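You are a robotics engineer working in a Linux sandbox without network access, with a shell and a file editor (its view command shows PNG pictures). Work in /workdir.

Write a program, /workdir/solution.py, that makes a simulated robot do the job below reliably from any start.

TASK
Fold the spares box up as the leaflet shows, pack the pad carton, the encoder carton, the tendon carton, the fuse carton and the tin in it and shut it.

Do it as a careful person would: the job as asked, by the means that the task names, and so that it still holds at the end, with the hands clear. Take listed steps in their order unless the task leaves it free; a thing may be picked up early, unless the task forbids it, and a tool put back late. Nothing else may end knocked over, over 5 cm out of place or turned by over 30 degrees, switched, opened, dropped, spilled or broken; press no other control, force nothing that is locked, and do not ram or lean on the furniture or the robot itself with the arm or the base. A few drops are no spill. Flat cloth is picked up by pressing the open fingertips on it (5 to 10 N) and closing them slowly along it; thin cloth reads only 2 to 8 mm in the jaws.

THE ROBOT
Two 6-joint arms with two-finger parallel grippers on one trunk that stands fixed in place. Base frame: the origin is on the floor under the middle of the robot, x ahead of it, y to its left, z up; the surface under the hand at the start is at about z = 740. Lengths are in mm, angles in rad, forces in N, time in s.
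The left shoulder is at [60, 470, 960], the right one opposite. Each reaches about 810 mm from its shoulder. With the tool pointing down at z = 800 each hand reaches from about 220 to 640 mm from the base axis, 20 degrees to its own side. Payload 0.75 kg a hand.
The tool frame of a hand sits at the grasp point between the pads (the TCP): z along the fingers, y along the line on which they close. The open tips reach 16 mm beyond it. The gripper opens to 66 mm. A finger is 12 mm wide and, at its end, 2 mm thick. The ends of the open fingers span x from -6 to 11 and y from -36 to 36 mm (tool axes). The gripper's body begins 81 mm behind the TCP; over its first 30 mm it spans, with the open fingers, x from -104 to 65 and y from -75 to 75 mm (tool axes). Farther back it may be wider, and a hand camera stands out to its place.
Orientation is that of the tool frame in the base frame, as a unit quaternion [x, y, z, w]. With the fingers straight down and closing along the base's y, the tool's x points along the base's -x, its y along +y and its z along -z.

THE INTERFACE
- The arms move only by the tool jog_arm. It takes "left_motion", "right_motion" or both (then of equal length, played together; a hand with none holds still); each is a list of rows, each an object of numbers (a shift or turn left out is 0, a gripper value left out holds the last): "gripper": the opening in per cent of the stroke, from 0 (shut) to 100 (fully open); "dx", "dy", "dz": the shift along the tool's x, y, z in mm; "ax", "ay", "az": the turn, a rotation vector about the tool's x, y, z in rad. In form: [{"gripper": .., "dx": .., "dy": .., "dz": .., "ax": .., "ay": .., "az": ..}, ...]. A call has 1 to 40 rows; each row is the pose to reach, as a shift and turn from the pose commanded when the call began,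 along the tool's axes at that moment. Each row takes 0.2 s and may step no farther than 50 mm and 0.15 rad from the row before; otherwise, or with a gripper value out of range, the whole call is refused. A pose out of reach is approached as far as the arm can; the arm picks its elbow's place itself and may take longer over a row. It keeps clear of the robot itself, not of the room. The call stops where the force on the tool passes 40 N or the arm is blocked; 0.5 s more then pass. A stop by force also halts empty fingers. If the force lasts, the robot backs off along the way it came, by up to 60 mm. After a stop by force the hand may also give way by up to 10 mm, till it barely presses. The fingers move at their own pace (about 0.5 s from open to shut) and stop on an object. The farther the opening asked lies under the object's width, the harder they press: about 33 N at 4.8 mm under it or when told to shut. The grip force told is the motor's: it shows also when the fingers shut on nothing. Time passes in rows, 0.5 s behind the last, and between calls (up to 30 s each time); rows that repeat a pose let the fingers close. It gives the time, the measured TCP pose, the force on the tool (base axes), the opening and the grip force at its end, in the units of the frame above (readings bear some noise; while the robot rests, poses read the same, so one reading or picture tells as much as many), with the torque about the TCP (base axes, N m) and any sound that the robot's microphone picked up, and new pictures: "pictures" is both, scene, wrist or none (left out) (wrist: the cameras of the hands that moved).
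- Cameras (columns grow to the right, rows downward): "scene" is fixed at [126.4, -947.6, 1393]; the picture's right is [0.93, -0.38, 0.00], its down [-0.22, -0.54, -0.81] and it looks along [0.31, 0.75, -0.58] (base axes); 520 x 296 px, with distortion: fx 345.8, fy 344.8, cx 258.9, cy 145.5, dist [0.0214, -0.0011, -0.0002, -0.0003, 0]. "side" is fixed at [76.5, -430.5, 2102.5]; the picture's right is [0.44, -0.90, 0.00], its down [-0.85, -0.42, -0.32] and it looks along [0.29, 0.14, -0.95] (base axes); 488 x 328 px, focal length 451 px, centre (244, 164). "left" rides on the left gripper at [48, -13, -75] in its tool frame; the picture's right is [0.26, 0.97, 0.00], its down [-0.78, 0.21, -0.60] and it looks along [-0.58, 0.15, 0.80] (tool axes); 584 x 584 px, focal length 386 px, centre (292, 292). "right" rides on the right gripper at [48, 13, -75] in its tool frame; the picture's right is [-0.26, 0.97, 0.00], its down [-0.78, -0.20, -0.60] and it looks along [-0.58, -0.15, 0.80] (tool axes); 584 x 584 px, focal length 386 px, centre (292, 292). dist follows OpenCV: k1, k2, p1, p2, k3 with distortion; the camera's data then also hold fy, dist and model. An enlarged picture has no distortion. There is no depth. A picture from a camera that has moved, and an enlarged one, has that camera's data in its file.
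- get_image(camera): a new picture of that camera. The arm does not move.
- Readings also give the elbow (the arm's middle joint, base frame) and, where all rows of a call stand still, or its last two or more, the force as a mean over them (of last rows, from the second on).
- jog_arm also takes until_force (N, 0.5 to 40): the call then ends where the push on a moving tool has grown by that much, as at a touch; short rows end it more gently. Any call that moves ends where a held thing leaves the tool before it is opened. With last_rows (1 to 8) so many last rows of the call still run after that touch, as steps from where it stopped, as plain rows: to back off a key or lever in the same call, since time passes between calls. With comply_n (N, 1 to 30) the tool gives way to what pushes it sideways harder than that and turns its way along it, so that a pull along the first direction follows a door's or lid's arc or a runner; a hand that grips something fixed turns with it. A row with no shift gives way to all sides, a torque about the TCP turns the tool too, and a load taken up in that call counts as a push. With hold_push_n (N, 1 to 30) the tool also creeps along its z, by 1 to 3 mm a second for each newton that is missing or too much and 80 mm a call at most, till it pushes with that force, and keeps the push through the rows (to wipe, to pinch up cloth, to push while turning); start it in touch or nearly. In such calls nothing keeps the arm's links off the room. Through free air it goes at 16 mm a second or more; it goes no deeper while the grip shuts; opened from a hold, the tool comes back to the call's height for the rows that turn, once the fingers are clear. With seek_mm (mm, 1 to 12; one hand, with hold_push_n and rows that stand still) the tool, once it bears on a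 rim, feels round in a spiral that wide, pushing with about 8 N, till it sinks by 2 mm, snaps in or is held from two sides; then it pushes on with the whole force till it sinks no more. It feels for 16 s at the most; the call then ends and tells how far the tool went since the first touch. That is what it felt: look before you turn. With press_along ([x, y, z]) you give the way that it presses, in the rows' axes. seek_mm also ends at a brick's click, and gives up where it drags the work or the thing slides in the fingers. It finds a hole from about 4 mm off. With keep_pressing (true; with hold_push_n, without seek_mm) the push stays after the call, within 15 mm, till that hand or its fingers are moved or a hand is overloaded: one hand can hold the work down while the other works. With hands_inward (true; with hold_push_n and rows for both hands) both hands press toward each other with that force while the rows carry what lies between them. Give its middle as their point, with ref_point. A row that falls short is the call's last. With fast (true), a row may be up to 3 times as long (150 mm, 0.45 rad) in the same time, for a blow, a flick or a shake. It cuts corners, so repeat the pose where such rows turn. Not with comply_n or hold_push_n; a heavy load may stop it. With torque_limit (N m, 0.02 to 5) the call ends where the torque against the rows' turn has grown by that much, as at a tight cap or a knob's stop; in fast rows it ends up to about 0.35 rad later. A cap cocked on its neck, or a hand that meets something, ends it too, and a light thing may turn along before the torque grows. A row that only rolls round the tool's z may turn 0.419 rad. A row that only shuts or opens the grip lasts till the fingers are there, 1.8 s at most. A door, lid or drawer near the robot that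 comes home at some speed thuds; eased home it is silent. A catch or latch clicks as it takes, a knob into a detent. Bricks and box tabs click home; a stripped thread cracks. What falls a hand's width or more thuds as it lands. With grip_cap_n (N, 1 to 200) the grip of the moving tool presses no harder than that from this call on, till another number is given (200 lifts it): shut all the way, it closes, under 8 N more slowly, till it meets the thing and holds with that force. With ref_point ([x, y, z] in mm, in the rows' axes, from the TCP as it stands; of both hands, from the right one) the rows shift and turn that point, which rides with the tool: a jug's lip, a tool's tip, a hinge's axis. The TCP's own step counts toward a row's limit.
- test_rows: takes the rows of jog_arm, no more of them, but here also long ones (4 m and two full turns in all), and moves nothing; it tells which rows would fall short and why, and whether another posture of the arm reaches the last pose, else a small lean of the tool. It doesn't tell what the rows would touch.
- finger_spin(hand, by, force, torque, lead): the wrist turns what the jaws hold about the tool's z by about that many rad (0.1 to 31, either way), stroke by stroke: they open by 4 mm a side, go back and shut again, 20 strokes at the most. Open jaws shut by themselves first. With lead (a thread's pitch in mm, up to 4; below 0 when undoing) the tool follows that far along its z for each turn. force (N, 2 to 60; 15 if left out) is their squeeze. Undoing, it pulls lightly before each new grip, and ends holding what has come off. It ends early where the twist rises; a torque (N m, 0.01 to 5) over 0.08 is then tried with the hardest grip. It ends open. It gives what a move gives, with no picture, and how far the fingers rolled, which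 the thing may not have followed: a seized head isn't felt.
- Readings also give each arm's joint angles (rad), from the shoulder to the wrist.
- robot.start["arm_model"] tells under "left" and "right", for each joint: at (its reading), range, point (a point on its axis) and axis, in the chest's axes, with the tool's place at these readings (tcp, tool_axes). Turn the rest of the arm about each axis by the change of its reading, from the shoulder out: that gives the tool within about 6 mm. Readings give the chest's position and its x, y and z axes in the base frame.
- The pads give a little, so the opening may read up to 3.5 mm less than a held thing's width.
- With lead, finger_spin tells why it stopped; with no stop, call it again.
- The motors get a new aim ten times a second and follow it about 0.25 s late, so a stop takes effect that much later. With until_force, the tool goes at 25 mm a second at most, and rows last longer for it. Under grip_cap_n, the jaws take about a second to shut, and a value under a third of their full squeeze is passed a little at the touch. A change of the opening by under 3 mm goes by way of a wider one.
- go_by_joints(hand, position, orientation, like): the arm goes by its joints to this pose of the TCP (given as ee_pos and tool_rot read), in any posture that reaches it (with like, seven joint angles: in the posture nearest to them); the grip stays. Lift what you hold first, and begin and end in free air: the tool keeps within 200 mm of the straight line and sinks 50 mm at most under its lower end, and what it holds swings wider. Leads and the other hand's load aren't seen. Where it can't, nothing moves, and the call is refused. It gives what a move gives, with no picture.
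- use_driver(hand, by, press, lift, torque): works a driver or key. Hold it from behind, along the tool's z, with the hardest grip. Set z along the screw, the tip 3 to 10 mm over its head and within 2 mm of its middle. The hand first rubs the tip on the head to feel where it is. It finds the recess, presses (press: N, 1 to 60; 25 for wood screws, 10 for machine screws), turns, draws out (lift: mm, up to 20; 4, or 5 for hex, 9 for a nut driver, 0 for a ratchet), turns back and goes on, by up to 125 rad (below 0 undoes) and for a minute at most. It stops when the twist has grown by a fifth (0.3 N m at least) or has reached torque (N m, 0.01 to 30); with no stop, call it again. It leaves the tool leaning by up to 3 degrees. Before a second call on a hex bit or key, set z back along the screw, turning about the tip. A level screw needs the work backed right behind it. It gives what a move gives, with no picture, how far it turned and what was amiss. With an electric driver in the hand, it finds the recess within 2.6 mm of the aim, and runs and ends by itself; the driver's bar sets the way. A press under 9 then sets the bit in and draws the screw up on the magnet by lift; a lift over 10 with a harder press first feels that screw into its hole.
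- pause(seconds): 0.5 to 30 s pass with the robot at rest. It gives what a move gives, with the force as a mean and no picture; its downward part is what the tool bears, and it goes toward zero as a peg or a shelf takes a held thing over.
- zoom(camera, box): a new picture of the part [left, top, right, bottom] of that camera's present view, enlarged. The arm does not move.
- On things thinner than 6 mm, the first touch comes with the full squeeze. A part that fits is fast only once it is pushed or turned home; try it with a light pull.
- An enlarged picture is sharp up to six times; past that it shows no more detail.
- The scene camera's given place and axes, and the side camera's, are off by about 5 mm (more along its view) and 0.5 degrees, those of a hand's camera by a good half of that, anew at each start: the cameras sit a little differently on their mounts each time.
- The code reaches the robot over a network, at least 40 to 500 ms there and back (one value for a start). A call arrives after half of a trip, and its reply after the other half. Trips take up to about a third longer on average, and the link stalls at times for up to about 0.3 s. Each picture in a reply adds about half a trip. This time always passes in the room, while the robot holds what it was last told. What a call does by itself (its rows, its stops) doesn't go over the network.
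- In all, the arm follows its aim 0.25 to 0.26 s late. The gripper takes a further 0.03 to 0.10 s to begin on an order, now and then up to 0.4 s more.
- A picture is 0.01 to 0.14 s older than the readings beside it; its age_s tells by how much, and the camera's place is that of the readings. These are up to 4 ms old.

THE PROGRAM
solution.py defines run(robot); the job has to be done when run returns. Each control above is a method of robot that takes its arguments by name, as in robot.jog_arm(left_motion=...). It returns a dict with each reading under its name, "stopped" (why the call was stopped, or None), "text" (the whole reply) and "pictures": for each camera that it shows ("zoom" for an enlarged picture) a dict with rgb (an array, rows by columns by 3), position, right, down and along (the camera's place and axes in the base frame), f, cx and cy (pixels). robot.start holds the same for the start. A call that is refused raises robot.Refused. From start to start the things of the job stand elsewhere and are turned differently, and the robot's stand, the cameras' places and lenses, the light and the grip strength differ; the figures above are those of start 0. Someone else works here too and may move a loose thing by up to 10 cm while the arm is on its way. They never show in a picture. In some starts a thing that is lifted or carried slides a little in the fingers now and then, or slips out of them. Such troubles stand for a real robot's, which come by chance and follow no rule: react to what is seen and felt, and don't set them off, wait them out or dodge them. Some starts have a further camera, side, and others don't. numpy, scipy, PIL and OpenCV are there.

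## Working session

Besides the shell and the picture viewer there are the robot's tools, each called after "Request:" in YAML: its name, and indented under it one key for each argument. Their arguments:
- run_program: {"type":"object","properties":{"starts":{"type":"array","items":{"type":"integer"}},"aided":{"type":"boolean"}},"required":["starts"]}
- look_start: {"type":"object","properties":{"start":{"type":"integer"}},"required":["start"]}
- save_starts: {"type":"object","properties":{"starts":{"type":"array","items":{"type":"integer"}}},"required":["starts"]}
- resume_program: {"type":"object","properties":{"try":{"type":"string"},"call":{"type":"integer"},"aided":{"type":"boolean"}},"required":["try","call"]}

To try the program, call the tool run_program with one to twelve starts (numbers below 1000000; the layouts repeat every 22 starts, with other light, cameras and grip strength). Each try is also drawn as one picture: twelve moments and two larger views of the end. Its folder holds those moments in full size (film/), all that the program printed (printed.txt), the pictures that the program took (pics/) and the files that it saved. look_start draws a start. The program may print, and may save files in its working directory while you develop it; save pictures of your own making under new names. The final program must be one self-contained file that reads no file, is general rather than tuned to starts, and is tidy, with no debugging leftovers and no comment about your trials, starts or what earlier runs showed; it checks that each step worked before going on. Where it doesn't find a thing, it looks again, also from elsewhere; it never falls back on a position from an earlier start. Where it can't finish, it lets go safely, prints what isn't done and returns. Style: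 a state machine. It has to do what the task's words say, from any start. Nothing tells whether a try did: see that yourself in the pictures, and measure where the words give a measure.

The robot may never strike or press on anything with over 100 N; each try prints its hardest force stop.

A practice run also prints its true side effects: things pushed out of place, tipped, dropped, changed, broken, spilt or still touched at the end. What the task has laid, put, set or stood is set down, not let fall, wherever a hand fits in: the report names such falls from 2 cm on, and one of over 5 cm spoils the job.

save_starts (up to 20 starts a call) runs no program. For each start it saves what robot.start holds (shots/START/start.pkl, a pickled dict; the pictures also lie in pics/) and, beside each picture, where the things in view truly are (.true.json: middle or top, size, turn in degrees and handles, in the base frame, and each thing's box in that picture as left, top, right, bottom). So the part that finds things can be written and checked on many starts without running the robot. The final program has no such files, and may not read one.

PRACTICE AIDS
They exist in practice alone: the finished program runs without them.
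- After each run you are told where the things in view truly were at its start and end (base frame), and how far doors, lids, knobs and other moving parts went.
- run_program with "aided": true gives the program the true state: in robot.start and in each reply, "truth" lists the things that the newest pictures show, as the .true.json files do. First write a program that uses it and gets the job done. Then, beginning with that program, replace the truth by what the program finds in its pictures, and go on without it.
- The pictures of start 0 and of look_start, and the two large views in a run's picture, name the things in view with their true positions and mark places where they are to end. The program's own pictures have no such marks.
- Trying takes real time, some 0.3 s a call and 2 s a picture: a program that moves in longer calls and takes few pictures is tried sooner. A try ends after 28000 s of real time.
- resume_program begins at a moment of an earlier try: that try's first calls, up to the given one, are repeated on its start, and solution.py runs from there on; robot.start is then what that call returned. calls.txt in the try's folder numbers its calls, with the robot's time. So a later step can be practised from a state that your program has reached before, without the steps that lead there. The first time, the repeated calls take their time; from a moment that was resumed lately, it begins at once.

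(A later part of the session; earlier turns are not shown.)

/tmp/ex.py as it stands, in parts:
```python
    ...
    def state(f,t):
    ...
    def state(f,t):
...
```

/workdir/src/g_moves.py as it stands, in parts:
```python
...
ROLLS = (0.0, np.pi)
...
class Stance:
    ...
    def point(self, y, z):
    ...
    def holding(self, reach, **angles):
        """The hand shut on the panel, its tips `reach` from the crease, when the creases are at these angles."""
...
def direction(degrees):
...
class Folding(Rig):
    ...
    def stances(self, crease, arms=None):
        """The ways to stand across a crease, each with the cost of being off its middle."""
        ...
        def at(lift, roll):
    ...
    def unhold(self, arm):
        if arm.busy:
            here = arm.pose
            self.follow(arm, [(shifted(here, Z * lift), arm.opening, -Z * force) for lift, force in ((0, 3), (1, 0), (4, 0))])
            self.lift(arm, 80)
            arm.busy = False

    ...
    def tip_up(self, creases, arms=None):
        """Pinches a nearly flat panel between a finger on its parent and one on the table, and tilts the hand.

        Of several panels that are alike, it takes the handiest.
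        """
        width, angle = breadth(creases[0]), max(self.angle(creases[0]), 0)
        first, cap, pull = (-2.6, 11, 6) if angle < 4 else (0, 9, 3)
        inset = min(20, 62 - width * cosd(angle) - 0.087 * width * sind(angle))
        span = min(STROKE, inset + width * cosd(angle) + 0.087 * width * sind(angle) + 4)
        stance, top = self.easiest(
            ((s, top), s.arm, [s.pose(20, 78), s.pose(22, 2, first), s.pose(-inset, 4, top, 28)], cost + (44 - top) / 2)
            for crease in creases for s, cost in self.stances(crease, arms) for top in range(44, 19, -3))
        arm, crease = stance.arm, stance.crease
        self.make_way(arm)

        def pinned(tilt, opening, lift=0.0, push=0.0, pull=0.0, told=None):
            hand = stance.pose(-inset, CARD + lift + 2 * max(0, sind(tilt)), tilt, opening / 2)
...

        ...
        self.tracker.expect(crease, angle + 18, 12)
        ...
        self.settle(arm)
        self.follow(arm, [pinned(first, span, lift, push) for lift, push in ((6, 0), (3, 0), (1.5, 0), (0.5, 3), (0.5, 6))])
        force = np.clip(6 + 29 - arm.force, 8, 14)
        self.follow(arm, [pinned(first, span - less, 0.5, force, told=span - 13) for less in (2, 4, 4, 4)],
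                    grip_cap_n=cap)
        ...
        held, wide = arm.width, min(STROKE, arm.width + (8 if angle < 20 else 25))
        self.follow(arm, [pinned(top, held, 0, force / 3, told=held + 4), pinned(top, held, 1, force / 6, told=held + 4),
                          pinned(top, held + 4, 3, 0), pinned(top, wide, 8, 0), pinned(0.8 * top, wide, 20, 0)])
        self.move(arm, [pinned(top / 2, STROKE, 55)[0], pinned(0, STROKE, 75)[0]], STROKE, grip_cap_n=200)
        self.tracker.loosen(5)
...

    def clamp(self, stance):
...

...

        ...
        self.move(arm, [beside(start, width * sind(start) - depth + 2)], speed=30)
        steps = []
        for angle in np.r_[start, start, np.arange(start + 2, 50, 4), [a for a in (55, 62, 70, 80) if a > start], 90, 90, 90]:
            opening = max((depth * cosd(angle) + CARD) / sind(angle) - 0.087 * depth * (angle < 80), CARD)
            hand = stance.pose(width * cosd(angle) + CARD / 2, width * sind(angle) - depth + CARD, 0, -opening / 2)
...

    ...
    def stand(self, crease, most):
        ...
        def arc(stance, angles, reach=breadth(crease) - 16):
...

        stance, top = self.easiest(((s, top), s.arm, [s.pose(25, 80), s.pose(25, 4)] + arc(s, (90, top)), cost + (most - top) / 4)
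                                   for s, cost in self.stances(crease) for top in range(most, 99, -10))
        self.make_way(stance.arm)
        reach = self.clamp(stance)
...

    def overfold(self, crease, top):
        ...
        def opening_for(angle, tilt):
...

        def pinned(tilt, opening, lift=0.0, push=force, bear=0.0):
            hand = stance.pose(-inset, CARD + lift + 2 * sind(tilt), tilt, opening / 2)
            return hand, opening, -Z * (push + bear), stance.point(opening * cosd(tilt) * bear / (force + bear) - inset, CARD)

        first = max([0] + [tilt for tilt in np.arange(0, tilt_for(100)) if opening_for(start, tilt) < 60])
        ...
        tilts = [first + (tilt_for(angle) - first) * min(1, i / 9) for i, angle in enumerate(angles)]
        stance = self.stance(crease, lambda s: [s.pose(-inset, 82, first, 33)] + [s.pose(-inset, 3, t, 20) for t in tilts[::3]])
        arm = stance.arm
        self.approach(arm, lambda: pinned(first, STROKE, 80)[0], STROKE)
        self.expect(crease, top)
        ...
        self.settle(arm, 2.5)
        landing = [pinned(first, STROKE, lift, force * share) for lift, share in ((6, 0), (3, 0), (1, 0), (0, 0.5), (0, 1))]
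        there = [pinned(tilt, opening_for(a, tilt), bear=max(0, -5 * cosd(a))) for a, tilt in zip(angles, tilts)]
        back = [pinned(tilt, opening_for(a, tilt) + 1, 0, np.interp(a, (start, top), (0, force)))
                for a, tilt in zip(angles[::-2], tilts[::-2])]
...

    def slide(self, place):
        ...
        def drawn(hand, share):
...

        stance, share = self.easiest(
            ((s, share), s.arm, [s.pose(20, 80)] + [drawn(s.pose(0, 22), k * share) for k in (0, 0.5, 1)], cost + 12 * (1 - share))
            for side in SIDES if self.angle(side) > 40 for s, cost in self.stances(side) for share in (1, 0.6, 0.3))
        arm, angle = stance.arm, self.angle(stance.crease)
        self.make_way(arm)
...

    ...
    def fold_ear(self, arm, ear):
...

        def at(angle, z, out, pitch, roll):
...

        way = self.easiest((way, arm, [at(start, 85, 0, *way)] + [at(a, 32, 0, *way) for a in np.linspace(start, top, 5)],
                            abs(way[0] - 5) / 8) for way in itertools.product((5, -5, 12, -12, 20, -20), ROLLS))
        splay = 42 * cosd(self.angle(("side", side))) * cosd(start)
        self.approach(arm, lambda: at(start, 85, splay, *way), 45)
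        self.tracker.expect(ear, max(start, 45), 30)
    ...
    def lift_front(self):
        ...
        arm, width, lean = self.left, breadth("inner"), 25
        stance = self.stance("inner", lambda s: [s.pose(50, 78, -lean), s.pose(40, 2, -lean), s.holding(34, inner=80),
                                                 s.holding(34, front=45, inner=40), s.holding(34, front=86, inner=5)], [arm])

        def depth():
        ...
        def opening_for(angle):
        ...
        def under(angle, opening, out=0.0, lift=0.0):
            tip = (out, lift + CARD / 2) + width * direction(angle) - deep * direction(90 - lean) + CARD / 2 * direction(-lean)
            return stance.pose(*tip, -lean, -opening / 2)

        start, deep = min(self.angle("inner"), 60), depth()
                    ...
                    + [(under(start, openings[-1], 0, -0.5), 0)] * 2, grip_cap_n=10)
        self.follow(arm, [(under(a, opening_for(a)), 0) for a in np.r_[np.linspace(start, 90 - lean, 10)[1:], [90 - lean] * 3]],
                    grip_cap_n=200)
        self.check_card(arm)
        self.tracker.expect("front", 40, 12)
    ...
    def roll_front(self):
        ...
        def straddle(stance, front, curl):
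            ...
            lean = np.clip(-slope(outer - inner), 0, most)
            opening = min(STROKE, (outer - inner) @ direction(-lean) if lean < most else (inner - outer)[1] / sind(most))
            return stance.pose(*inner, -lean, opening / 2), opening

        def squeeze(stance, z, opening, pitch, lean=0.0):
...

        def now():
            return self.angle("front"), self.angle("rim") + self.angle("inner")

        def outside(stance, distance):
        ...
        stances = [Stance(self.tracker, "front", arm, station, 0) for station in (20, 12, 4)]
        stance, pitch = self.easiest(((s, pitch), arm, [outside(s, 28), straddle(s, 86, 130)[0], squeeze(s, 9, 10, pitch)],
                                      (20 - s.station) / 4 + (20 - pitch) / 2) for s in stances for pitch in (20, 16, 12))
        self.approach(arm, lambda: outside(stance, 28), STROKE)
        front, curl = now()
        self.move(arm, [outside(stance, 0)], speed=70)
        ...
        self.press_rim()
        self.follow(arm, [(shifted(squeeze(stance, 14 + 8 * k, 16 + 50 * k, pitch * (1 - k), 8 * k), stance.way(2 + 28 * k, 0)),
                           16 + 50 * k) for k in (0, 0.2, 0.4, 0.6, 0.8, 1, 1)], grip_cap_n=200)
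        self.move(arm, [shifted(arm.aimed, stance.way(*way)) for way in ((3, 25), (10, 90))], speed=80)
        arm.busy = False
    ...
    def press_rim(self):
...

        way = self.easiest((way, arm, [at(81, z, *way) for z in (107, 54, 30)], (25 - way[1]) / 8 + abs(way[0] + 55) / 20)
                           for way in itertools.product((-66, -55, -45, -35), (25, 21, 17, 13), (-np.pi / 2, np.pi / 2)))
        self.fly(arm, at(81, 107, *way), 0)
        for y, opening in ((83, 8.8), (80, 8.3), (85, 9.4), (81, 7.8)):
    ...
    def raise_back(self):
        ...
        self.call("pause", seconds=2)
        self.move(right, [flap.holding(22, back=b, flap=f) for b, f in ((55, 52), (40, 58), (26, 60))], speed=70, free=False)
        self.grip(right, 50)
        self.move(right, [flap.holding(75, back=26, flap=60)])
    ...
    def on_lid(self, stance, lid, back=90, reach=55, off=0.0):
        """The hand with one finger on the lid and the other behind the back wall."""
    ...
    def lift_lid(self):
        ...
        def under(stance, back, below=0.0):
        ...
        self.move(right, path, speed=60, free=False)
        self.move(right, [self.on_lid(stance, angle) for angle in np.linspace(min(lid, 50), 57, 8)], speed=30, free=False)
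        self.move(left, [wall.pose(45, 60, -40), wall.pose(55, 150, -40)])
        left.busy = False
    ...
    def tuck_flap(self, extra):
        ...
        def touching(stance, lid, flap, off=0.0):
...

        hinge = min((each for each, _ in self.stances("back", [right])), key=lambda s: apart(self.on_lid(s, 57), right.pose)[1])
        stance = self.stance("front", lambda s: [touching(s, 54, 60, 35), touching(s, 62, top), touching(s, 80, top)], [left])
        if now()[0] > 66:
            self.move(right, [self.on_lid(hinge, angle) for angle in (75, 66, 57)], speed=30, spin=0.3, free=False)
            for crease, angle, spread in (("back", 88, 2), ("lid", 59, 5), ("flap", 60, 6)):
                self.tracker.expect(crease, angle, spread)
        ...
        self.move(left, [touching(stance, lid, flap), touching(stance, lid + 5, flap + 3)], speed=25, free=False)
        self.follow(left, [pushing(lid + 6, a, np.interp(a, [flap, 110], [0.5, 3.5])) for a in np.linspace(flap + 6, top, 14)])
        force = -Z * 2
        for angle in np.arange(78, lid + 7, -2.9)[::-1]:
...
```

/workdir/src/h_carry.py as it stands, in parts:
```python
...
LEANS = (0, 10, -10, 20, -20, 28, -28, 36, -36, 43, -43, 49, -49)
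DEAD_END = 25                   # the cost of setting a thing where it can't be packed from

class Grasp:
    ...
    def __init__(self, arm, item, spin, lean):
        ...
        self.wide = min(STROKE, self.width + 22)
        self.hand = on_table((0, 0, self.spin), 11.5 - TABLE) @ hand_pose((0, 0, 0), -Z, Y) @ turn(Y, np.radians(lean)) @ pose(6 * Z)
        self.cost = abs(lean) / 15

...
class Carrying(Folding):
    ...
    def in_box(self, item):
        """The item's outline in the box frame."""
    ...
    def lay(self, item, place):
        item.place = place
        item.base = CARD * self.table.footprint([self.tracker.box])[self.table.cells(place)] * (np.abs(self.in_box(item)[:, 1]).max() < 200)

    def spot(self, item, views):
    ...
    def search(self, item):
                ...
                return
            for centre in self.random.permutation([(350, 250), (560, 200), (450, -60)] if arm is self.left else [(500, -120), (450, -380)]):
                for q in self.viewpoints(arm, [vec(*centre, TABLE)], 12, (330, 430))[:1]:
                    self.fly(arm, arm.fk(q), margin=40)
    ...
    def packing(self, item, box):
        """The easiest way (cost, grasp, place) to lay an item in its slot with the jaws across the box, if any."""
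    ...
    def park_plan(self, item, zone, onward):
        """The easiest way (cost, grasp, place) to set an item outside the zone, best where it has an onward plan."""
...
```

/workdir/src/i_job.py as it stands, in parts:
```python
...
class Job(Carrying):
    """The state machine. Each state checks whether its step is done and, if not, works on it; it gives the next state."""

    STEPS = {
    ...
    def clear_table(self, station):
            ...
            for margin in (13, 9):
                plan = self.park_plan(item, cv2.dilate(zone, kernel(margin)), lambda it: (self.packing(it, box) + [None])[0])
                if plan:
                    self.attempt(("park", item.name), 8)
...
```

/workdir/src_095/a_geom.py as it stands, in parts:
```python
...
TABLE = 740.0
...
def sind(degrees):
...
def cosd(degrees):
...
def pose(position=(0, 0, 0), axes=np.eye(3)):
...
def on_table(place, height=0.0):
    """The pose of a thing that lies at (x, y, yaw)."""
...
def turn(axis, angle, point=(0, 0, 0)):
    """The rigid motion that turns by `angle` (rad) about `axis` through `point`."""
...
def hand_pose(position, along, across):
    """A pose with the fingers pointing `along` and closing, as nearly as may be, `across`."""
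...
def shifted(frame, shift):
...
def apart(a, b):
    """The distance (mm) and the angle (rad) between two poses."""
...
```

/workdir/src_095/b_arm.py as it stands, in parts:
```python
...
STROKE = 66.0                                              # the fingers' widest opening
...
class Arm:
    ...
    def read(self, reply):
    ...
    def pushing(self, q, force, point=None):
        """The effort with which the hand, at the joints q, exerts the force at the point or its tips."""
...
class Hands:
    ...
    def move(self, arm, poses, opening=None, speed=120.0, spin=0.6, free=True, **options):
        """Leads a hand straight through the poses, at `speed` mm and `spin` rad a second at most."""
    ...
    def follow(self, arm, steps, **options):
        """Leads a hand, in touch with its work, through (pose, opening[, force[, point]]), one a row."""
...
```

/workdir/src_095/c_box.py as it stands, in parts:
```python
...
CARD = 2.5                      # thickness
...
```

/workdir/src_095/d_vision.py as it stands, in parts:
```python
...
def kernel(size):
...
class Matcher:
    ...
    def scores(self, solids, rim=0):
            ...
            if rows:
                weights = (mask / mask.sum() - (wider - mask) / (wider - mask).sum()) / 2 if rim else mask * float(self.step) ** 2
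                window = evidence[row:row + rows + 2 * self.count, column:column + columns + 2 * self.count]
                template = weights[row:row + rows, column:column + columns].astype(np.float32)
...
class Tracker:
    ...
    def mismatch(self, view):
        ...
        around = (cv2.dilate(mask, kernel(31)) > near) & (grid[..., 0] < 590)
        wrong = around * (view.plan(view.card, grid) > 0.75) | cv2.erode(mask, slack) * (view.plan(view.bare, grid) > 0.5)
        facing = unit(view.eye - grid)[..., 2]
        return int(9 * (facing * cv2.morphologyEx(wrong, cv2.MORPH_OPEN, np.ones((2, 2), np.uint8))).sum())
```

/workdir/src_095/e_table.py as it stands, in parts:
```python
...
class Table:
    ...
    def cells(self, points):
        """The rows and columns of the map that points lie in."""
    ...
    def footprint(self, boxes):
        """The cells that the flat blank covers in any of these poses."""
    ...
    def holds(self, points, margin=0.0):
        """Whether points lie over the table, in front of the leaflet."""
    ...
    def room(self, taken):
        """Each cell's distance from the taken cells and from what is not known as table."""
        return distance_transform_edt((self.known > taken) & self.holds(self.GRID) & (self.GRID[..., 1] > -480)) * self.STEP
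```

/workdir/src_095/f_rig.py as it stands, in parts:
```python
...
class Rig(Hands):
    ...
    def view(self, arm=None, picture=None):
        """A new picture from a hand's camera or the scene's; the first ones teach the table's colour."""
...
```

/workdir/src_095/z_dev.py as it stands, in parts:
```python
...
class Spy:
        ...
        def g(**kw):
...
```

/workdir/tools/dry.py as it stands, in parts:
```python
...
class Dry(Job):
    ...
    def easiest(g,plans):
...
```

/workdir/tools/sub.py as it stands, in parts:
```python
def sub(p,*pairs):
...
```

```bash
cd /workdir; export OMP_NUM_THREADS=1 OPENBLAS_NUM_THREADS=1; cat > /tmp/e.py <<'E'
exec(open('/workdir/tools/sub.py').read())
sub('d_vision',
('''                weights = (mask / mask.sum() - (wider - mask) / (wider - mask).sum()) / 2 if rim else mask * float(self.step) ** 2
''','''                ring = wider - mask
                weights = (mask / mask.sum() - ring / ring.sum()) / 2 if rim else mask * float(self.step) ** 2
'''),
('''        wrong = around * (view.plan(view.card, grid) > 0.75) | cv2.erode(mask, slack) * (view.plan(view.bare, grid) > 0.5)
''','''        card, bare = view.plan(view.card, grid) > 0.75, view.plan(view.bare, grid) > 0.5
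        wrong = around * card | cv2.erode(mask, slack) * bare
'''))
sub('e_table',
('''        return distance_transform_edt((self.known > taken) & self.holds(self.GRID) & (self.GRID[..., 1] > -480)) * self.STEP
''','''        free = (self.known > taken) & self.holds(self.GRID) & (self.GRID[..., 1] > -480)
        return distance_transform_edt(free) * self.STEP
'''))
sub('g_moves',
('''            self.follow(arm, [(shifted(here, Z * lift), arm.opening, -Z * force) for lift, force in ((0, 3), (1, 0), (4, 0))])
''','''            self.follow(arm, [(shifted(here, Z * lift), arm.opening, -Z * force)
                              for lift, force in ((0, 3), (1, 0), (4, 0))])
'''),
('''        self.follow(arm, [pinned(first, span, lift, push) for lift, push in ((6, 0), (3, 0), (1.5, 0), (0.5, 3), (0.5, 6))])
''','''        self.follow(arm, [pinned(first, span, lift, push)
                          for lift, push in ((6, 0), (3, 0), (1.5, 0), (0.5, 3), (0.5, 6))])
'''),
('''        self.follow(arm, [pinned(top, held, 0, force / 3, told=held + 4), pinned(top, held, 1, force / 6, told=held + 4),
                          pinned(top, held + 4, 3, 0), pinned(top, wide, 8, 0), pinned(0.8 * top, wide, 20, 0)])
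''','''        easing = [pinned(top, held, lift, force / part, told=held + 4) for lift, part in ((0, 3), (1, 6))]
        self.follow(arm, easing + [pinned(top, held + 4, 3), pinned(top, wide, 8), pinned(0.8 * top, wide, 20)])
'''),
('''        steps = []
        for angle in np.r_[start, start, np.arange(start + 2, 50, 4), [a for a in (55, 62, 70, 80) if a > start], 90, 90, 90]:
''','''        steps, steep = [], [angle for angle in (55, 62, 70, 80) if angle > start]
        for angle in np.r_[start, start, np.arange(start + 2, 50, 4), steep, 90, 90, 90]:
'''),
('''        stance, top = self.easiest(((s, top), s.arm, [s.pose(25, 80), s.pose(25, 4)] + arc(s, (90, top)), cost + (most - top) / 4)
                                   for s, cost in self.stances(crease) for top in range(most, 99, -10))
''','''        stance, top = self.easiest(
            ((s, top), s.arm, [s.pose(25, 80), s.pose(25, 4)] + arc(s, (90, top)), cost + (most - top) / 4)
            for s, cost in self.stances(crease) for top in range(most, 99, -10))
'''),
('''            return hand, opening, -Z * (push + bear), stance.point(opening * cosd(tilt) * bear / (force + bear) - inset, CARD)
''','''            between = stance.point(opening * cosd(tilt) * bear / (force + bear) - inset, CARD)
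            return hand, opening, -Z * (push + bear), between
'''),
('''        stance = self.stance(crease, lambda s: [s.pose(-inset, 82, first, 33)] + [s.pose(-inset, 3, t, 20) for t in tilts[::3]])
''','''        stance = self.stance(crease, lambda s: [s.pose(-inset, 82, first, 33)]
                             + [s.pose(-inset, 3, tilt, 20) for tilt in tilts[::3]])
'''),
('''        landing = [pinned(first, STROKE, lift, force * share) for lift, share in ((6, 0), (3, 0), (1, 0), (0, 0.5), (0, 1))]
''','''        landing = [pinned(first, STROKE, lift, force * share)
                   for lift, share in ((6, 0), (3, 0), (1, 0), (0, 0.5), (0, 1))]
'''),
('''            ((s, share), s.arm, [s.pose(20, 80)] + [drawn(s.pose(0, 22), k * share) for k in (0, 0.5, 1)], cost + 12 * (1 - share))
''','''            ((s, share), s.arm, [s.pose(20, 80)] + [drawn(s.pose(0, 22), k * share) for k in (0, 0.5, 1)],
             cost + 12 * (1 - share))
'''),
('''        way = self.easiest((way, arm, [at(start, 85, 0, *way)] + [at(a, 32, 0, *way) for a in np.linspace(start, top, 5)],
                            abs(way[0] - 5) / 8) for way in itertools.product((5, -5, 12, -12, 20, -20), ROLLS))
''','''        way = self.easiest(
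            (way, arm, [at(start, 85, 0, *way)] + [at(a, 32, 0, *way) for a in np.linspace(start, top, 5)],
             abs(way[0] - 5) / 8) for way in itertools.product((5, -5, 12, -12, 20, -20), ROLLS))
'''),
('''        stance = self.stance("inner", lambda s: [s.pose(50, 78, -lean), s.pose(40, 2, -lean), s.holding(34, inner=80),
                                                 s.holding(34, front=45, inner=40), s.holding(34, front=86, inner=5)], [arm])
''','''        stance = self.stance("inner", lambda s: [s.pose(50, 78, -lean), s.pose(40, 2, -lean)]
                             + [s.holding(34, front=f, inner=i) for f, i in ((0, 80), (45, 40), (86, 5))], [arm])
'''),
('''            tip = (out, lift + CARD / 2) + width * direction(angle) - deep * direction(90 - lean) + CARD / 2 * direction(-lean)
            return stance.pose(*tip, -lean, -opening / 2)
''','''            edge = (out, lift + CARD / 2) + width * direction(angle) + CARD / 2 * direction(-lean)
            return stance.pose(*(edge - deep * direction(90 - lean)), -lean, -opening / 2)
'''),
('''        self.follow(arm, [(under(a, opening_for(a)), 0) for a in np.r_[np.linspace(start, 90 - lean, 10)[1:], [90 - lean] * 3]],
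                    grip_cap_n=200)
''','''        angles = np.r_[np.linspace(start, 90 - lean, 10)[1:], [90 - lean] * 3]
        self.follow(arm, [(under(angle, opening_for(angle)), 0) for angle in angles], grip_cap_n=200)
'''),
('''            opening = min(STROKE, (outer - inner) @ direction(-lean) if lean < most else (inner - outer)[1] / sind(most))
''','''            across = outer - inner
            opening = min(STROKE, across @ direction(-lean) if lean < most else -across[1] / sind(most))
'''),
('''        stance, pitch = self.easiest(((s, pitch), arm, [outside(s, 28), straddle(s, 86, 130)[0], squeeze(s, 9, 10, pitch)],
                                      (20 - s.station) / 4 + (20 - pitch) / 2) for s in stances for pitch in (20, 16, 12))
''','''        stance, pitch = self.easiest(
            ((s, pitch), arm, [outside(s, 28), straddle(s, 86, 130)[0], squeeze(s, 9, 10, pitch)],
             (20 - s.station) / 4 + (20 - pitch) / 2) for s in stances for pitch in (20, 16, 12))
'''),
('''        self.follow(arm, [(shifted(squeeze(stance, 14 + 8 * k, 16 + 50 * k, pitch * (1 - k), 8 * k), stance.way(2 + 28 * k, 0)),
                           16 + 50 * k) for k in (0, 0.2, 0.4, 0.6, 0.8, 1, 1)], grip_cap_n=200)
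''','''        self.follow(arm, [releasing(share) for share in (0, 0.2, 0.4, 0.6, 0.8, 1, 1)], grip_cap_n=200)
'''),
('''        def now():
            return self.angle("front"), self.angle("rim")''','''        def releasing(share):
            hand = squeeze(stance, 14 + 8 * share, 16 + 50 * share, pitch * (1 - share), 8 * share)
            return shifted(hand, stance.way(2 + 28 * share, 0)), 16 + 50 * share

        def now():
            return self.angle("front"), self.angle("rim")'''),
('''        way = self.easiest((way, arm, [at(81, z, *way) for z in (107, 54, 30)], (25 - way[1]) / 8 + abs(way[0] + 55) / 20)
                           for way in itertools.product((-66, -55, -45, -35), (25, 21, 17, 13), (-np.pi / 2, np.pi / 2)))
''','''        way = self.easiest(
            (way, arm, [at(81, z, *way) for z in (107, 54, 30)], (25 - way[1]) / 8 + abs(way[0] + 55) / 20)
            for way in itertools.product((-66, -55, -45, -35), (25, 21, 17, 13), (-np.pi / 2, np.pi / 2)))
'''),
('''        self.move(right, [flap.holding(22, back=b, flap=f) for b, f in ((55, 52), (40, 58), (26, 60))], speed=70, free=False)
''','''        down = ((55, 52), (40, 58), (26, 60))
        self.move(right, [flap.holding(22, back=b, flap=f) for b, f in down], speed=70, free=False)
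'''),
('''        self.move(right, [self.on_lid(stance, angle) for angle in np.linspace(min(lid, 50), 57, 8)], speed=30, free=False)
''','''        self.move(right, [self.on_lid(stance, a) for a in np.linspace(min(lid, 50), 57, 8)], speed=30, free=False)
'''),
('''        hinge = min((each for each, _ in self.stances("back", [right])), key=lambda s: apart(self.on_lid(s, 57), right.pose)[1])
        stance = self.stance("front", lambda s: [touching(s, 54, 60, 35), touching(s, 62, top), touching(s, 80, top)], [left])
''','''        hinge = min((each for each, _ in self.stances("back", [right])),
                    key=lambda s: apart(self.on_lid(s, 57), right.pose)[1])
        stance = self.stance("front", lambda s: [touching(s, 54, 60, 35), touching(s, 62, top), touching(s, 80, top)],
                             [left])
'''),
('''        self.follow(left, [pushing(lid + 6, a, np.interp(a, [flap, 110], [0.5, 3.5])) for a in np.linspace(flap + 6, top, 14)])
''','''        self.follow(left, [pushing(lid + 6, angle, np.interp(angle, [flap, 110], [0.5, 3.5]))
                           for angle in np.linspace(flap + 6, top, 14)])
'''))
sub('h_carry',
('''        self.hand = on_table((0, 0, self.spin), 11.5 - TABLE) @ hand_pose((0, 0, 0), -Z, Y) @ turn(Y, np.radians(lean)) @ pose(6 * Z)
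''','''        upright = on_table((0, 0, self.spin), 11.5 - TABLE) @ hand_pose((0, 0, 0), -Z, Y)
        self.hand = upright @ turn(Y, np.radians(lean)) @ pose(6 * Z)
'''),
('''        item.base = CARD * self.table.footprint([self.tracker.box])[self.table.cells(place)] * (np.abs(self.in_box(item)[:, 1]).max() < 200)
''','''        on_blank = self.table.footprint([self.tracker.box])[self.table.cells(place)]
        item.base = CARD * on_blank * (np.abs(self.in_box(item)[:, 1]).max() < 200)
'''),
('''            for centre in self.random.permutation([(350, 250), (560, 200), (450, -60)] if arm is self.left else [(500, -120), (450, -380)]):
''','''            for centre in self.random.permutation(LOOKOUTS[arm.name]):
'''),
('''DEAD_END = 25 ''','''LOOKOUTS = {"left": [(350, 250), (560, 200), (450, -60)], "right": [(500, -120), (450, -380)]}      # parts of the table
DEAD_END = 25 '''))
sub('i_job',
('''    """The state machine. Each state checks whether its step is done and, if not, works on it; it gives the next state."""
''','''    """The state machine. A state checks whether its step is done, works on it if not, and gives the next state."""
'''),
('''                plan = self.park_plan(item, cv2.dilate(zone, kernel(margin)), lambda it: (self.packing(it, box) + [None])[0])
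''','''                wider = cv2.dilate(zone, kernel(margin))
                plan = self.park_plan(item, wider, lambda it: (self.packing(it, box) + [None])[0])
'''))
E
python3 /tmp/e.py; awk 'length>120 {print FILENAME":"FNR": "$0}' src/[a-y]*.py; python3 tools/dry.py 20 3; sed -n 50,101p src/a_geom.py; sed -n 1,119p src/b_arm.py; cat src/c_box.py
```

```text
== 20 The box is folded, packed and shut.
   t=992 cpu=17 moves=10 
== 3 The box is folded, packed and shut.
   t=958 cpu=17 moves=8 


def pose(position=(0, 0, 0), axes=np.eye(3)):
    out = np.eye(4)
    out[:3, :3], out[:3, 3] = axes, position
    return out


def on_table(place, height=0.0):
    """The pose of a thing that lies at (x, y, yaw)."""
    return pose((place[0], place[1], TABLE + height), rot(Z * place[2]))


def turn(axis, angle, point=(0, 0, 0)):
    """The rigid motion that turns by `angle` (rad) about `axis` through `point`."""
    axes = rot(axis * angle)
    return pose(point - axes @ point, axes)


def hand_pose(position, along, across):
    """A pose with the fingers pointing `along` and closing, as nearly as may be, `across`."""
    z = unit(along)
    y = unit(across - z * (across @ z))
    return pose(position, np.column_stack([np.cross(y, z), y, z]))


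def carry(frame, points):
    return np.asarray(points, float) @ frame[:3, :3].T + frame[:3, 3]


def shifted(frame, shift):
    return pose(shift) @ frame


def blend(a, b, share):
    spin = rotvec(a[:3, :3].T @ b[:3, :3])
    return pose(a[:3, 3] + share * (b[:3, 3] - a[:3, 3]), a[:3, :3] @ rot(share * spin))


def apart(a, b):
    """The distance (mm) and the angle (rad) between two poses."""
    return np.linalg.norm(a[:3, 3] - b[:3, 3]), np.linalg.norm(rotvec(a[:3, :3].T @ b[:3, :3]))


class Trouble(Exception):
    """A step did not go as it should."""


class OutOfReach(Trouble):
    """A step can't be done where its work lies."""


# ---------------------------------------------------------------- the arms

TIP = pose((3.6, 0, 16))                                   # the fingertips' middle, seen from the TCP
STROKE = 66.0                                              # the fingers' widest opening
JOINTS = [0, 1, 3, 4, 5, 6]                                # the readings that are real joints
PLAY = vec(3.0, 15.0, 9.5, 3.0, 4.5, 2.5) * 1e-3           # half of each joint's dead band, rad
SAG = vec(0, 2.3, 1.7, 0, 0, 0) * 1e-3                     # rad per N m of the arm's weight
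STIFFNESS = vec(75, 220, 170, 60, 100, 10)                 # N m per rad
JOINT_STEP = vec(0.10, 0.08, 0.11, 0.13, 0.13, 0.25)       # rad per row in free travel
FORWARD = np.column_stack([-Z, Y, X])                      # the tool's axes with a straight wrist
BODY = np.array([[(-30, -75, -135), (30, 75, -97)], [(-108, -25, -140), (0, 25, -97)],
                 [(20, -35, -130), (70, 35, -80)], [(-40, -40, -260), (40, 40, -135)]], float)


def hand_blocks(opening, load=None):
    """Opposite corners of blocks that bound a hand, in its own frame: the body's first, then the rest."""
    blocks = list(BODY)
    for near, far in ((0, 8), (8, 20), (20, 34), (34, 52), (52, 97)):
        half, thickness = min(6 + 0.18 * (near + far), 33), min(2 + 0.225 * (near + far), 30)
        blocks += [[(-half, y, -far), (half, y + thickness, -near)] for y in (opening / 2, -opening / 2 - thickness)]
    return np.array(blocks + ([] if load is None else [[load.min(axis=0), load.max(axis=0)]]))


def block_points(blocks, count):
    """A lattice of points in each block, `count` along each edge."""
    shares = np.array(list(itertools.product(np.linspace(0, 1, count), repeat=3)))
    return (blocks[:, :1] + shares * np.diff(blocks, axis=1)).reshape(-1, 3)


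def gap(hand, blocks, obstacles):
    """The distance between a hand's blocks and the nearest of the obstacles' points, up to 60."""
    local = (obstacles - hand[:3, 3]) @ hand[:3, :3]
    local = local[np.all((local > blocks[:, 0].min(axis=0) - 60) & (local < blocks[:, 1].max(axis=0) + 60), axis=1)]
    outside = np.maximum(blocks[:, 0] - local[:, None], local[:, None] - blocks[:, 1])
    return (np.linalg.norm(np.maximum(outside, 0), axis=2) + np.minimum(outside.max(axis=2), 0)).min(initial=60)


def clearance(hand, blocks, obstacles):
    """The same, with the table and the robot's trunk as further obstacles."""
    corners = carry(hand, block_points(blocks, 2))
    return min(gap(hand, blocks, obstacles), corners[:, 2].min() - TABLE, off_trunk(corners) + 12)


def off_trunk(points):
    """How far the points are from the space that the robot keeps free round its trunk."""
    return (points[:, ::2] - (178, 855)).max(axis=1).min()


HULL = block_points(hand_blocks(STROKE), 3)


class Arm:
    """One arm's kinematics, and what it was last told.

    Joint vectors are true angles: the motors' readings plus `zero`, which is found from pictures.
    """

    def __init__(self, start, name):
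        model = start["arm_model"][name]
        points = np.array(model["point"]) + start["chest position"]
        self.name = name
        self.sign = model["axis"][0][2]
        self.limits = np.array(model["range"])[JOINTS]
        self.shoulder = points[1]
        upper = points[3] - points[1]
        self.upper = np.linalg.norm(upper)
        self.fore = np.linalg.norm(points[5] - points[3])
        self.hand = np.linalg.norm(np.add(model["tcp"], start["chest position"]) - points[5])
        heading = rot(Z * self.sign * model["at"][0]) @ X
        self.crank = np.arctan2(upper @ heading, upper[2]) - model["at"][1]
        self.zero = np.zeros(6)
        self.bias = np.zeros(6)         # lag that sag and dead band leave unexplained
        self.drive = np.zeros(6)        # the side of its dead band on which each joint is driven
        self.effort = np.zeros(6)       # how far each joint is commanded beyond its goal, to push
        self.told = None                # the TCP pose that the robot takes as commanded
        self.opening = STROKE
        self.busy = False               # whether it holds the box while the other hand works
        self.load = None                # points of the thing that it carries, in the hand's frame
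        self.read(start)
        self.goal = self.joints

    def read(self, reply):
        self.tcp = pose(reply[self.name + "_ee_pos"],
                        Rotation.from_quat(reply[self.name + "_tool_rot"]).as_matrix())
        self.motors = np.array(reply[self.name + "_joint angles"])[JOINTS]
        self.width = reply[self.name + "_grip_width"]
        self.force = np.linalg.norm(reply[self.name + "_contact_force"])
        for _ in range(2):              # the pose is read more finely than the angles
            tip, axes, points = self.chain(self.motors)
            wanted = self.tcp @ TIP
            jacobian = np.vstack([np.cross(axes, tip[:3, 3] - points).T / 0.1, axes.T / 0.001])
            miss = np.r_[(wanted - tip)[:3, 3] / 0.1, rotvec(wanted[:3, :3] @ tip[:3, :3].T) / 0.001]
            self.motors += np.linalg.solve(jacobian.T @ jacobian + np.eye(6) / 0.001 ** 2, jacobian.T @ miss)

    @property
    def joints(self):
        return self.motors + self.zero

    @property
    def pose(self):
        return self.fk(self.joints)

    @property
    def aimed(self):
        return self.fk(self.goal)

    def chain(self, q):
        """The hand's pose, and each joint's axis and a point on it."""
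        base = rot(Z * self.sign * q[0])
        elbow = self.shoulder + base @ rot(Y * (q[1] + self.crank)) @ Z * self.upper
        fore = base @ rot(Y * (q[1] + q[2] - np.pi / 2))
        wrist = elbow + fore[:, 0] * self.fore
        bent = fore @ rot(X * self.sign * q[3]) @ rot(Y * q[4])
        tip = pose(wrist + bent[:, 0] * self.hand, bent @ rot(X * self.sign * q[5]) @ FORWARD) @ TIP
        axes = np.array([Z * self.sign, base[:, 1], base[:, 1], fore[:, 0] * self.sign,
                         bent[:, 1], bent[:, 0] * self.sign])
        return tip, axes, np.array([self.shoulder, self.shoulder, elbow, wrist, wrist, wrist])

    def fk(self, q):
# ---------------------------------------------------------------- the box's shape

CARD = 2.5                      # thickness


def both_halves(half):
    return half + [(-x, y) for x, y in half[::-1]]


def make_panels():
    """name: (parent, a point of the crease, the way out from it, outline), as the blank lies flat."""
    panels = {
        "floor": (None, (0, 0), Y, both_halves([(81.4, 86.6), (81.4, -86.7)])),
        "front": ("floor", (0, 86.6), Y, both_halves([(83, 137.6), (83, 86.6)])),
        "rim": ("front", (0, 137.6), Y, both_halves([(78.8, 144.4), (78.8, 137.6)])),
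        "inner": ("rim", (0, 144.4), Y, both_halves([(27, 193.5), (28.5, 196.6), (61.5, 196.6), (63, 193.5),
                                                     (76, 193.5), (78.8, 144.4)])),
        "back": ("floor", (0, -86.7), -Y, both_halves([(81.5, -86.7), (81.5, -137.5)])),
        "lid": ("back", (0, -137.5), -Y, both_halves([(77.5, -137.5), (77.5, -301.3)])),
        "flap": ("lid", (0, -301.3), -Y, both_halves([(72.3, -301.3), (60.5, -344.3)])),
    }
    side = [(81.4, 84.1), (132.5, 84.1), (132.5, -84.1), (81.4, -84.1)]
    ear = [(84.8, 142.4), (120.8, 142.4), (130.8, 122.7), (130.8, 83.2), (84.8, 83.2)]
    wing = [(77.5, -144.3), (86, -146.3), (94, -151.5), (103, -161), (111.5, -174.5), (120.2, -191.7),
            (120.2, -278), (77.5, -294.3)]
    for s in (1, -1):
        panels["side", s] = ("floor", (81.4 * s, 0), X * s, [(x * s, y) for x, y in side])
        for e in (1, -1):
            panels["ear", s, e] = (("side", s), (0, 83.2 * e), Y * e, [(x * s, y * e) for x, y in ear])
        panels["wing", s] = ("lid", (76.4 * s, 0), X * s, [(x * s, y) for x, y in wing])
    return {name: (parent, vec(*point, CARD / 2), way, np.array([(x, y, CARD / 2) for x, y in outline]))
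            for name, (parent, point, way, outline) in panels.items()}


PANELS = make_panels()
CREASES = list(PANELS)[1:]
SIDES = [("side", -1), ("side", 1)]
WINGS = [("wing", -1), ("wing", 1)]
EARS = [("ear", 1, -1), ("ear", -1, -1), ("ear", 1, 1), ("ear", -1, 1)]
TRAY = {"front": 89.5, "rim": 78, "inner": 102, ("side", -1): 88.8, ("side", 1): 88.8,
        ("ear", -1, 1): 89.6, ("ear", 1, 1): 89.6}      # the creases' angles when the tabs are home


def edge_samples(step=4.0):
    """Points along all the panels' outlines, the outward direction at each, and its panel's number."""
    points, outward, panels = [], [], []
    for number, (_, _, _, outline) in enumerate(PANELS.values()):
        for a, b in zip(outline, np.roll(outline, -1, axis=0)):
            length = np.linalg.norm(b - a)
            normal = np.cross(b - a, Z) / length
            for s in np.linspace(2.5, length - 2.5, max(2, int(length / step))) if length >= 8 else ():
                points.append(a + (b - a) * s / length)
                outward.append(normal * np.sign(normal @ (a - outline.mean(axis=0))))
                panels.append(number)
    return np.array(points), np.array(outward), np.array(panels)


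def surface_samples(step=18):
    """Points spread over all the panels, and each one's panel's number."""
    points, panels = list(EDGES[0][::2]), list(EDGES[2][::2])
    for number, (_, _, _, outline) in enumerate(PANELS.values()):
        low, high = outline.min(axis=0) + step, outline.max(axis=0) - step / 2
        for x, y in itertools.product(np.arange(low[0], high[0], step), np.arange(low[1], high[1], step)):
            points.append((x, y, CARD / 2))
            panels.append(number)
    return np.array(points), np.array(panels)


def lineage(name):
    """The creases between a panel and the floor."""
    return [] if name == "floor" else [name] + lineage(PANELS[name][0])


EDGES = edge_samples()
SURFACE = surface_samples()
CARRIES = np.array([[crease in lineage(name) for name in PANELS] for crease in CREASES])
HINGES = {name: np.cross(PANELS[name][2], Z) for name in CREASES}


def folded(angles, floor=np.eye(4)):
    """Where each panel is carried when the creases are at these angles (degrees; flat if left out)."""
    frames = {"floor": floor}
    for name in CREASES:
        parent, point = PANELS[name][:2]
        frames[name] = frames[parent] @ turn(HINGES[name], np.radians(angles.get(name, 0.0)), point)
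    return frames


def breadth(name):
    """How far a panel reaches from its crease, tabs aside."""
    _, point, way, outline = PANELS[name]
    return ((outline - point) @ way).max() - 3.1 * (name == "inner")


def crease_frame(name, station=0.0):
    """A frame on the table under a crease of the flat blank, with y pointing out from it."""
    _, point, way, _ = PANELS[name]
    return pose(point * (1, 1, 0) + np.abs(HINGES[name]) * station, np.column_stack([HINGES[name], way, Z]))
```

```bash
cd /workdir
cat > ex/all.py <<'E'
STOP_AT = lambda g: sum(g.tries[s] for s in Job.STEPS) > 9 or g.robot.t > 2400
VERBOSE=('roll_front','tuck_flap','pinch','stand','overfold','slide')
E
./b ex/all.py
```

```text
2467 lines
```

Request:
run_program:
  starts: [132,133,134,137,142,143,144,146,147,150,151,152]
  aided: true

```text
start 132: the program ran to its end; ended at 1240 s after 672 calls; force stops 0; side effects: none; picture: runs/096_start132/film.png
truly, at the start (base frame, mm): spares box middle [360.0, -265.0, 742.0], turned -152.0 degrees; pad carton middle [457.0, 20.0, 749.0], turned -128.0 degrees; spares box inside top [361.0, -266.0, 743.0], turned -152.0 degrees; encoder carton middle [557.0, -66.0, 750.0], turned 175.0 degrees; tendon carton middle [582.0, 55.0, 749.0], turned 145.0 degrees; fuse carton middle [351.0, 91.0, 749.0], turned -154.0 degrees; tin middle [485.0, -105.0, 749.0], turned 98.0 degrees; spares box front wall middle [308.0, -165.0, 742.0], turned to -0.0 degrees (shut 90.0, open 0.0); spares box left side middle [455.0, -215.0, 742.0], turned to -0.0 degrees (shut 90.0, open 0.0); spares box wall top middle [295.0, -140.0, 742.0], turned to -0.0 degrees (shut 90.0, open 0.0); spares box left front ear middle [403.0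, -116.0, 742.0], turned to -0.0 degrees (shut 90.0, open 0.0); spares box inner wall middle [281.0, -115.0, 742.0], turned to 0.0 degrees (shut 90.0, open 0.0); spares box right side middle [265.0, -315.0, 742.0], turned to -0.0 degrees (shut 90.0, open 0.0); spares box right front ear middle [213.0, -215.0, 742.0], turned to -0.0 degrees (shut 90.0, open 0.0); spares box back wall middle [412.0, -364.0, 742.0], turned to -0.1 degrees (shut 90.0, open 0.0); spares box left back ear middle [507.0, -314.0, 742.0], turned to -0.0 degrees (shut 90.0, open 0.0)
truly, at the end (base frame, mm): spares box middle [377.0, -26.0, 741.0], turned 178.0 degrees; pad carton middle [342.0, -63.0, 752.0], turned -92.0 degrees; spares box inside top [377.0, -27.0, 743.0], turned 178.0 degrees; encoder carton middle [405.0, -76.0, 753.0], turned -91.0 degrees; tendon carton middle [347.0, 6.0, 752.0], turned 89.0 degrees; fuse carton middle [408.0, 18.0, 752.0], turned -178.0 degrees; tin middle [404.0, -23.0, 752.0], turned 172.0 degrees; spares box back wall middle [374.0, -113.0, 767.0], turned to 87.7 degrees (shut 90.0, open 0.0); spares box right back ear middle [321.0, -107.0, 767.0], turned to 89.9 degrees (shut 90.0, open 0.0); spares box left back ear middle [427.0, -110.0, 767.0], turned to 89.9 degrees (shut 90.0, open 0.0); spares box wall top middle [379.0, 58.0, 793.0], turned to 77.6 degrees (shut 90.0, open 0.0); spares box right front ear middle [327.0, 59.0, 767.0], turned to 89.6 degrees (shut 90.0, open 0.0); spares box front wall middle [379.0, 61.0, 767.0], turned to 89.6 degrees (shut 90.0, open 0.0); spares box inner wall middle [379.0, 54.0, 769.0], turned to 101.5 degrees (shut 90.0, open 0.0); spares box lid middle [376.0, -33.0, 790.0], turned to 93.9 degrees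 (shut 90.0, open 0.0); spares box lid flap middle [379.0, 50.0, 767.0], turned to 86.0 degrees (shut 90.0, open 0.0)
truly, parts that move: spares box front wall turns from 90 (shut) to 0 (open) degrees: -0 at the start, -0.2 to 91.4 on the way, 89.6 at the end; spares box left side turns from 90 (shut) to 0 (open) degrees: -0 at the start, -0 to 138.5 on the way, 89.5 at the end; spares box wall top turns from 90 (shut) to 0 (open) degrees: -0 at the start, -0.1 to 82.3 on the way, 77.6 at the end; spares box left front ear turns from 90 (shut) to 0 (open) degrees: -0 at the start, -8.1 to 149.7 on the way, 89.6 at the end; spares box inner wall turns from 90 (shut) to 0 (open) degrees: 0 at the start, 0 to 121.1 on the way, 101.5 at the end; spares box right side turns from 90 (shut) to 0 (open) degrees: -0 at the start, -0 to 141.9 on the way, 89.5 at the end; spares box right front ear turns from 90 (shut) to 0 (open) degrees: -0 at the start, -15.8 to 150.7 on the way, 89.6 at the end; spares box back wall turns from 90 (shut) to 0 (open) degrees: -0.1 at the start, -0.8 to 90.5 on the way, 87.7 at the end
The box is folded, packed and shut.

start 133: the program ran to its end; ended at 1224 s after 651 calls; force stops 0; side effects: none; picture: runs/096_start133/film.png
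truly, at the start (base frame, mm): spares box middle [414.0, -131.0, 741.0], turned 167.0 degrees; pad carton middle [397.0, 126.0, 749.0], turned -133.0 degrees; spares box inside top [414.0, -132.0, 743.0], turned 167.0 degrees; encoder carton middle [493.0, 282.0, 750.0], turned -4.0 degrees; tendon carton middle [570.0, 101.0, 749.0], turned 128.0 degrees; fuse carton middle [304.0, 121.0, 749.0], turned -138.0 degrees; tin middle [586.0, 221.0, 749.0], turned 96.0 degrees; spares box right side middle [310.0, -106.0, 741.0], turned to -0.0 degrees (shut 90.0, open 0.0); spares box right front ear middle [336.0, 4.0, 741.0], turned to -0.0 degrees (shut 90.0, open 0.0); spares box front wall middle [440.0, -22.0, 741.0], turned to -0.0 degrees (shut 90.0, open 0.0); spares box right back ear middle [284.0, -215.0, 741.0], turned to 0.0 degrees (shut 90.0, open 0.0); spares box wall top middle [447.0, 7.0, 741.0], turned to -0.0 degrees (shut 90.0, open 0.0); spares box back wall middle [388.0, -240.0, 741.0], turned to -0.0 degrees (shut 90.0, open 0.0); spares box inner wall middle [454.0, 34.0, 741.0], turned to -0.0 degrees (shut 90.0, open 0.0); spares box left side middle [518.0, -156.0, 741.0], turned to -0.0 degrees (shut 90.0, open 0.0); spares box left front ear middle [544.0, -46.0, 741.0], turned to -0.0 degrees (shut 90.0, open 0.0)
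truly, at the end (base frame, mm): spares box middle [384.0, -19.0, 741.0], turned 180.0 degrees; pad carton middle [350.0, -58.0, 752.0], turned -90.0 degrees; spares box inside top [384.0, -21.0, 743.0], turned 180.0 degrees; encoder carton middle [411.0, -69.0, 753.0], turned 89.0 degrees; tendon carton middle [349.0, 18.0, 752.0], turned 89.0 degrees; fuse carton middle [413.0, 25.0, 752.0], turned 179.0 degrees; tin middle [415.0, -17.0, 752.0], turned 7.0 degrees; tennis ball middle [343.0, -583.0, 777.0], turned -48.0 degrees; small white tray middle [343.0, -583.0, 751.0], turned -48.0 degrees; spares box back wall middle [384.0, -106.0, 767.0], turned to 88.0 degrees (shut 90.0, open 0.0); spares box right back ear middle [330.0, -101.0, 767.0], turned to 90.3 degrees (shut 90.0, open 0.0); spares box left back ear middle [437.0, -102.0, 767.0], turned to 90.3 degrees (shut 90.0, open 0.0); spares box wall top middle [385.0, 65.0, 793.0], turned to 79.3 degrees (shut 90.0, open 0.0); spares box right front ear middle [332.0, 65.0, 767.0], turned to 89.6 degrees (shut 90.0, open 0.0); spares box front wall middle [385.0, 68.0, 767.0], turned to 89.5 degrees (shut 90.0, open 0.0); spares box inner wall middle [385.0, 61.0, 769.0], turned to 99.8 degrees (shut 90.0, open 0.0)
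truly, parts that move: spares box right side turns from 90 (shut) to 0 (open) degrees: -0 at the start, -0 to 141.9 on the way, 89.5 at the end; spares box right front ear turns from 90 (shut) to 0 (open) degrees: -0 at the start, -15.7 to 150.1 on the way, 89.6 at the end; spares box front wall turns from 90 (shut) to 0 (open) degrees: -0 at the start, -0.2 to 90.9 on the way, 89.5 at the end; spares box right back ear turns from 90 (shut) to 0 (open) degrees: 0 at the start, -15.7 to 150.8 on the way, 90.3 at the end; spares box wall top turns from 90 (shut) to 0 (open) degrees: -0 at the start, -0 to 83.1 on the way, 79.3 at the end; spares box back wall turns from 90 (shut) to 0 (open) degrees: -0 at the start, -0.8 to 90.5 on the way, 88 at the end; spares box inner wall turns from 90 (shut) to 0 (open) degrees: -0 at the start, -0 to 125.4 on the way, 99.8 at the end; spares box left side turns from 90 (shut) to 0 (open) degrees: -0 at the start, -0 to 141.9 on the way, 89.5 at the end
Trouble with shutting the lid: the box does not look as it should.
The box is folded, packed and shut.

start 134: the program ran to its end; ended at 1342 s after 634 calls; force stops 0; side effects: none; picture: runs/096_start134/film.png
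truly, at the start (base frame, mm): spares box middle [433.0, -151.0, 741.0], turned 176.0 degrees; pad carton middle [326.0, 60.0, 749.0], turned 157.0 degrees; spares box inside top [433.0, -153.0, 743.0], turned 176.0 degrees; encoder carton middle [505.0, 153.0, 750.0], turned 67.0 degrees; tendon carton middle [325.0, 253.0, 749.0], turned 34.0 degrees; fuse carton middle [578.0, 156.0, 749.0], turned -41.0 degrees; tin middle [371.0, 163.0, 749.0], turned -116.0 degrees; spares box right front ear middle [335.0, -31.0, 741.0], turned to -0.0 degrees (shut 90.0, open 0.0); spares box inner wall middle [446.0, 18.0, 741.0], turned to -0.0 degrees (shut 90.0, open 0.0); spares box right side middle [326.0, -143.0, 741.0], turned to -0.0 degrees (shut 90.0, open 0.0); spares box wall top middle [444.0, -11.0, 741.0], turned to -0.0 degrees (shut 90.0, open 0.0); spares box front wall middle [441.0, -39.0, 741.0], turned to -0.0 degrees (shut 90.0, open 0.0); spares box right back ear middle [318.0, -255.0, 741.0], turned to 0.0 degrees (shut 90.0, open 0.0); spares box back wall middle [424.0, -263.0, 741.0], turned to -0.0 degrees (shut 90.0, open 0.0); spares box left front ear middle [548.0, -47.0, 741.0], turned to -0.0 degrees (shut 90.0, open 0.0); spares box left side middle [540.0, -160.0, 741.0], turned to -0.0 degrees (shut 90.0, open 0.0)
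truly, at the end (base frame, mm): spares box middle [390.0, -37.0, 741.0], turned 175.0 degrees; pad carton middle [351.0, -77.0, 752.0], turned 85.0 degrees; spares box inside top [390.0, -39.0, 743.0], turned 175.0 degrees; encoder carton middle [414.0, -92.0, 753.0], turned -92.0 degrees; tendon carton middle [356.0, -3.0, 752.0], turned -94.0 degrees; fuse carton middle [419.0, 2.0, 752.0], turned 176.0 degrees; tin middle [416.0, -40.0, 752.0], turned 45.0 degrees; tennis ball middle [546.0, -552.0, 777.0], turned -73.0 degrees; small white tray middle [546.0, -552.0, 751.0], turned -73.0 degrees; spares box back wall middle [383.0, -123.0, 767.0], turned to 89.6 degrees (shut 90.0, open 0.0); spares box left back ear middle [436.0, -125.0, 767.0], turned to 89.6 degrees (shut 90.0, open 0.0); spares box wall top middle [397.0, 46.0, 793.0], turned to 78.4 degrees (shut 90.0, open 0.0); spares box right front ear middle [344.0, 51.0, 767.0], turned to 89.6 degrees (shut 90.0, open 0.0); spares box front wall middle [397.0, 50.0, 767.0], turned to 89.6 degrees (shut 90.0, open 0.0); spares box lid middle [389.0, -42.0, 789.0], turned to 92.7 degrees (shut 90.0, open 0.0); spares box inner wall middle [396.0, 42.0, 769.0], turned to 100.6 degrees (shut 90.0, open 0.0)
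truly, parts that move: spares box right front ear turns from 90 (shut) to 0 (open) degrees: -0 at the start, -9.9 to 150.7 on the way, 89.6 at the end; spares box inner wall turns from 90 (shut) to 0 (open) degrees: -0 at the start, -0 to 122.6 on the way, 100.6 at the end; spares box right side turns from 90 (shut) to 0 (open) degrees: -0 at the start, -0 to 139.4 on the way, 89.5 at the end; spares box wall top turns from 90 (shut) to 0 (open) degrees: -0 at the start, -0.1 to 81.5 on the way, 78.4 at the end; spares box front wall turns from 90 (shut) to 0 (open) degrees: -0 at the start, -0.9 to 90.8 on the way, 89.6 at the end; spares box right back ear turns from 90 (shut) to 0 (open) degrees: 0 at the start, -9.9 to 150.2 on the way, 89.9 at the end; spares box back wall turns from 90 (shut) to 0 (open) degrees: -0 at the start, -0.6 to 90.5 on the way, 89.6 at the end; spares box left front ear turns from 90 (shut) to 0 (open) degrees: -0 at the start, -8.9 to 148.5 on the way, 89.6 at the end
The box is folded, packed and shut.

start 137: the program ran to its end; ended at 1208 s after 645 calls; force stops 0; side effects: none; picture: runs/096_start137/film.png
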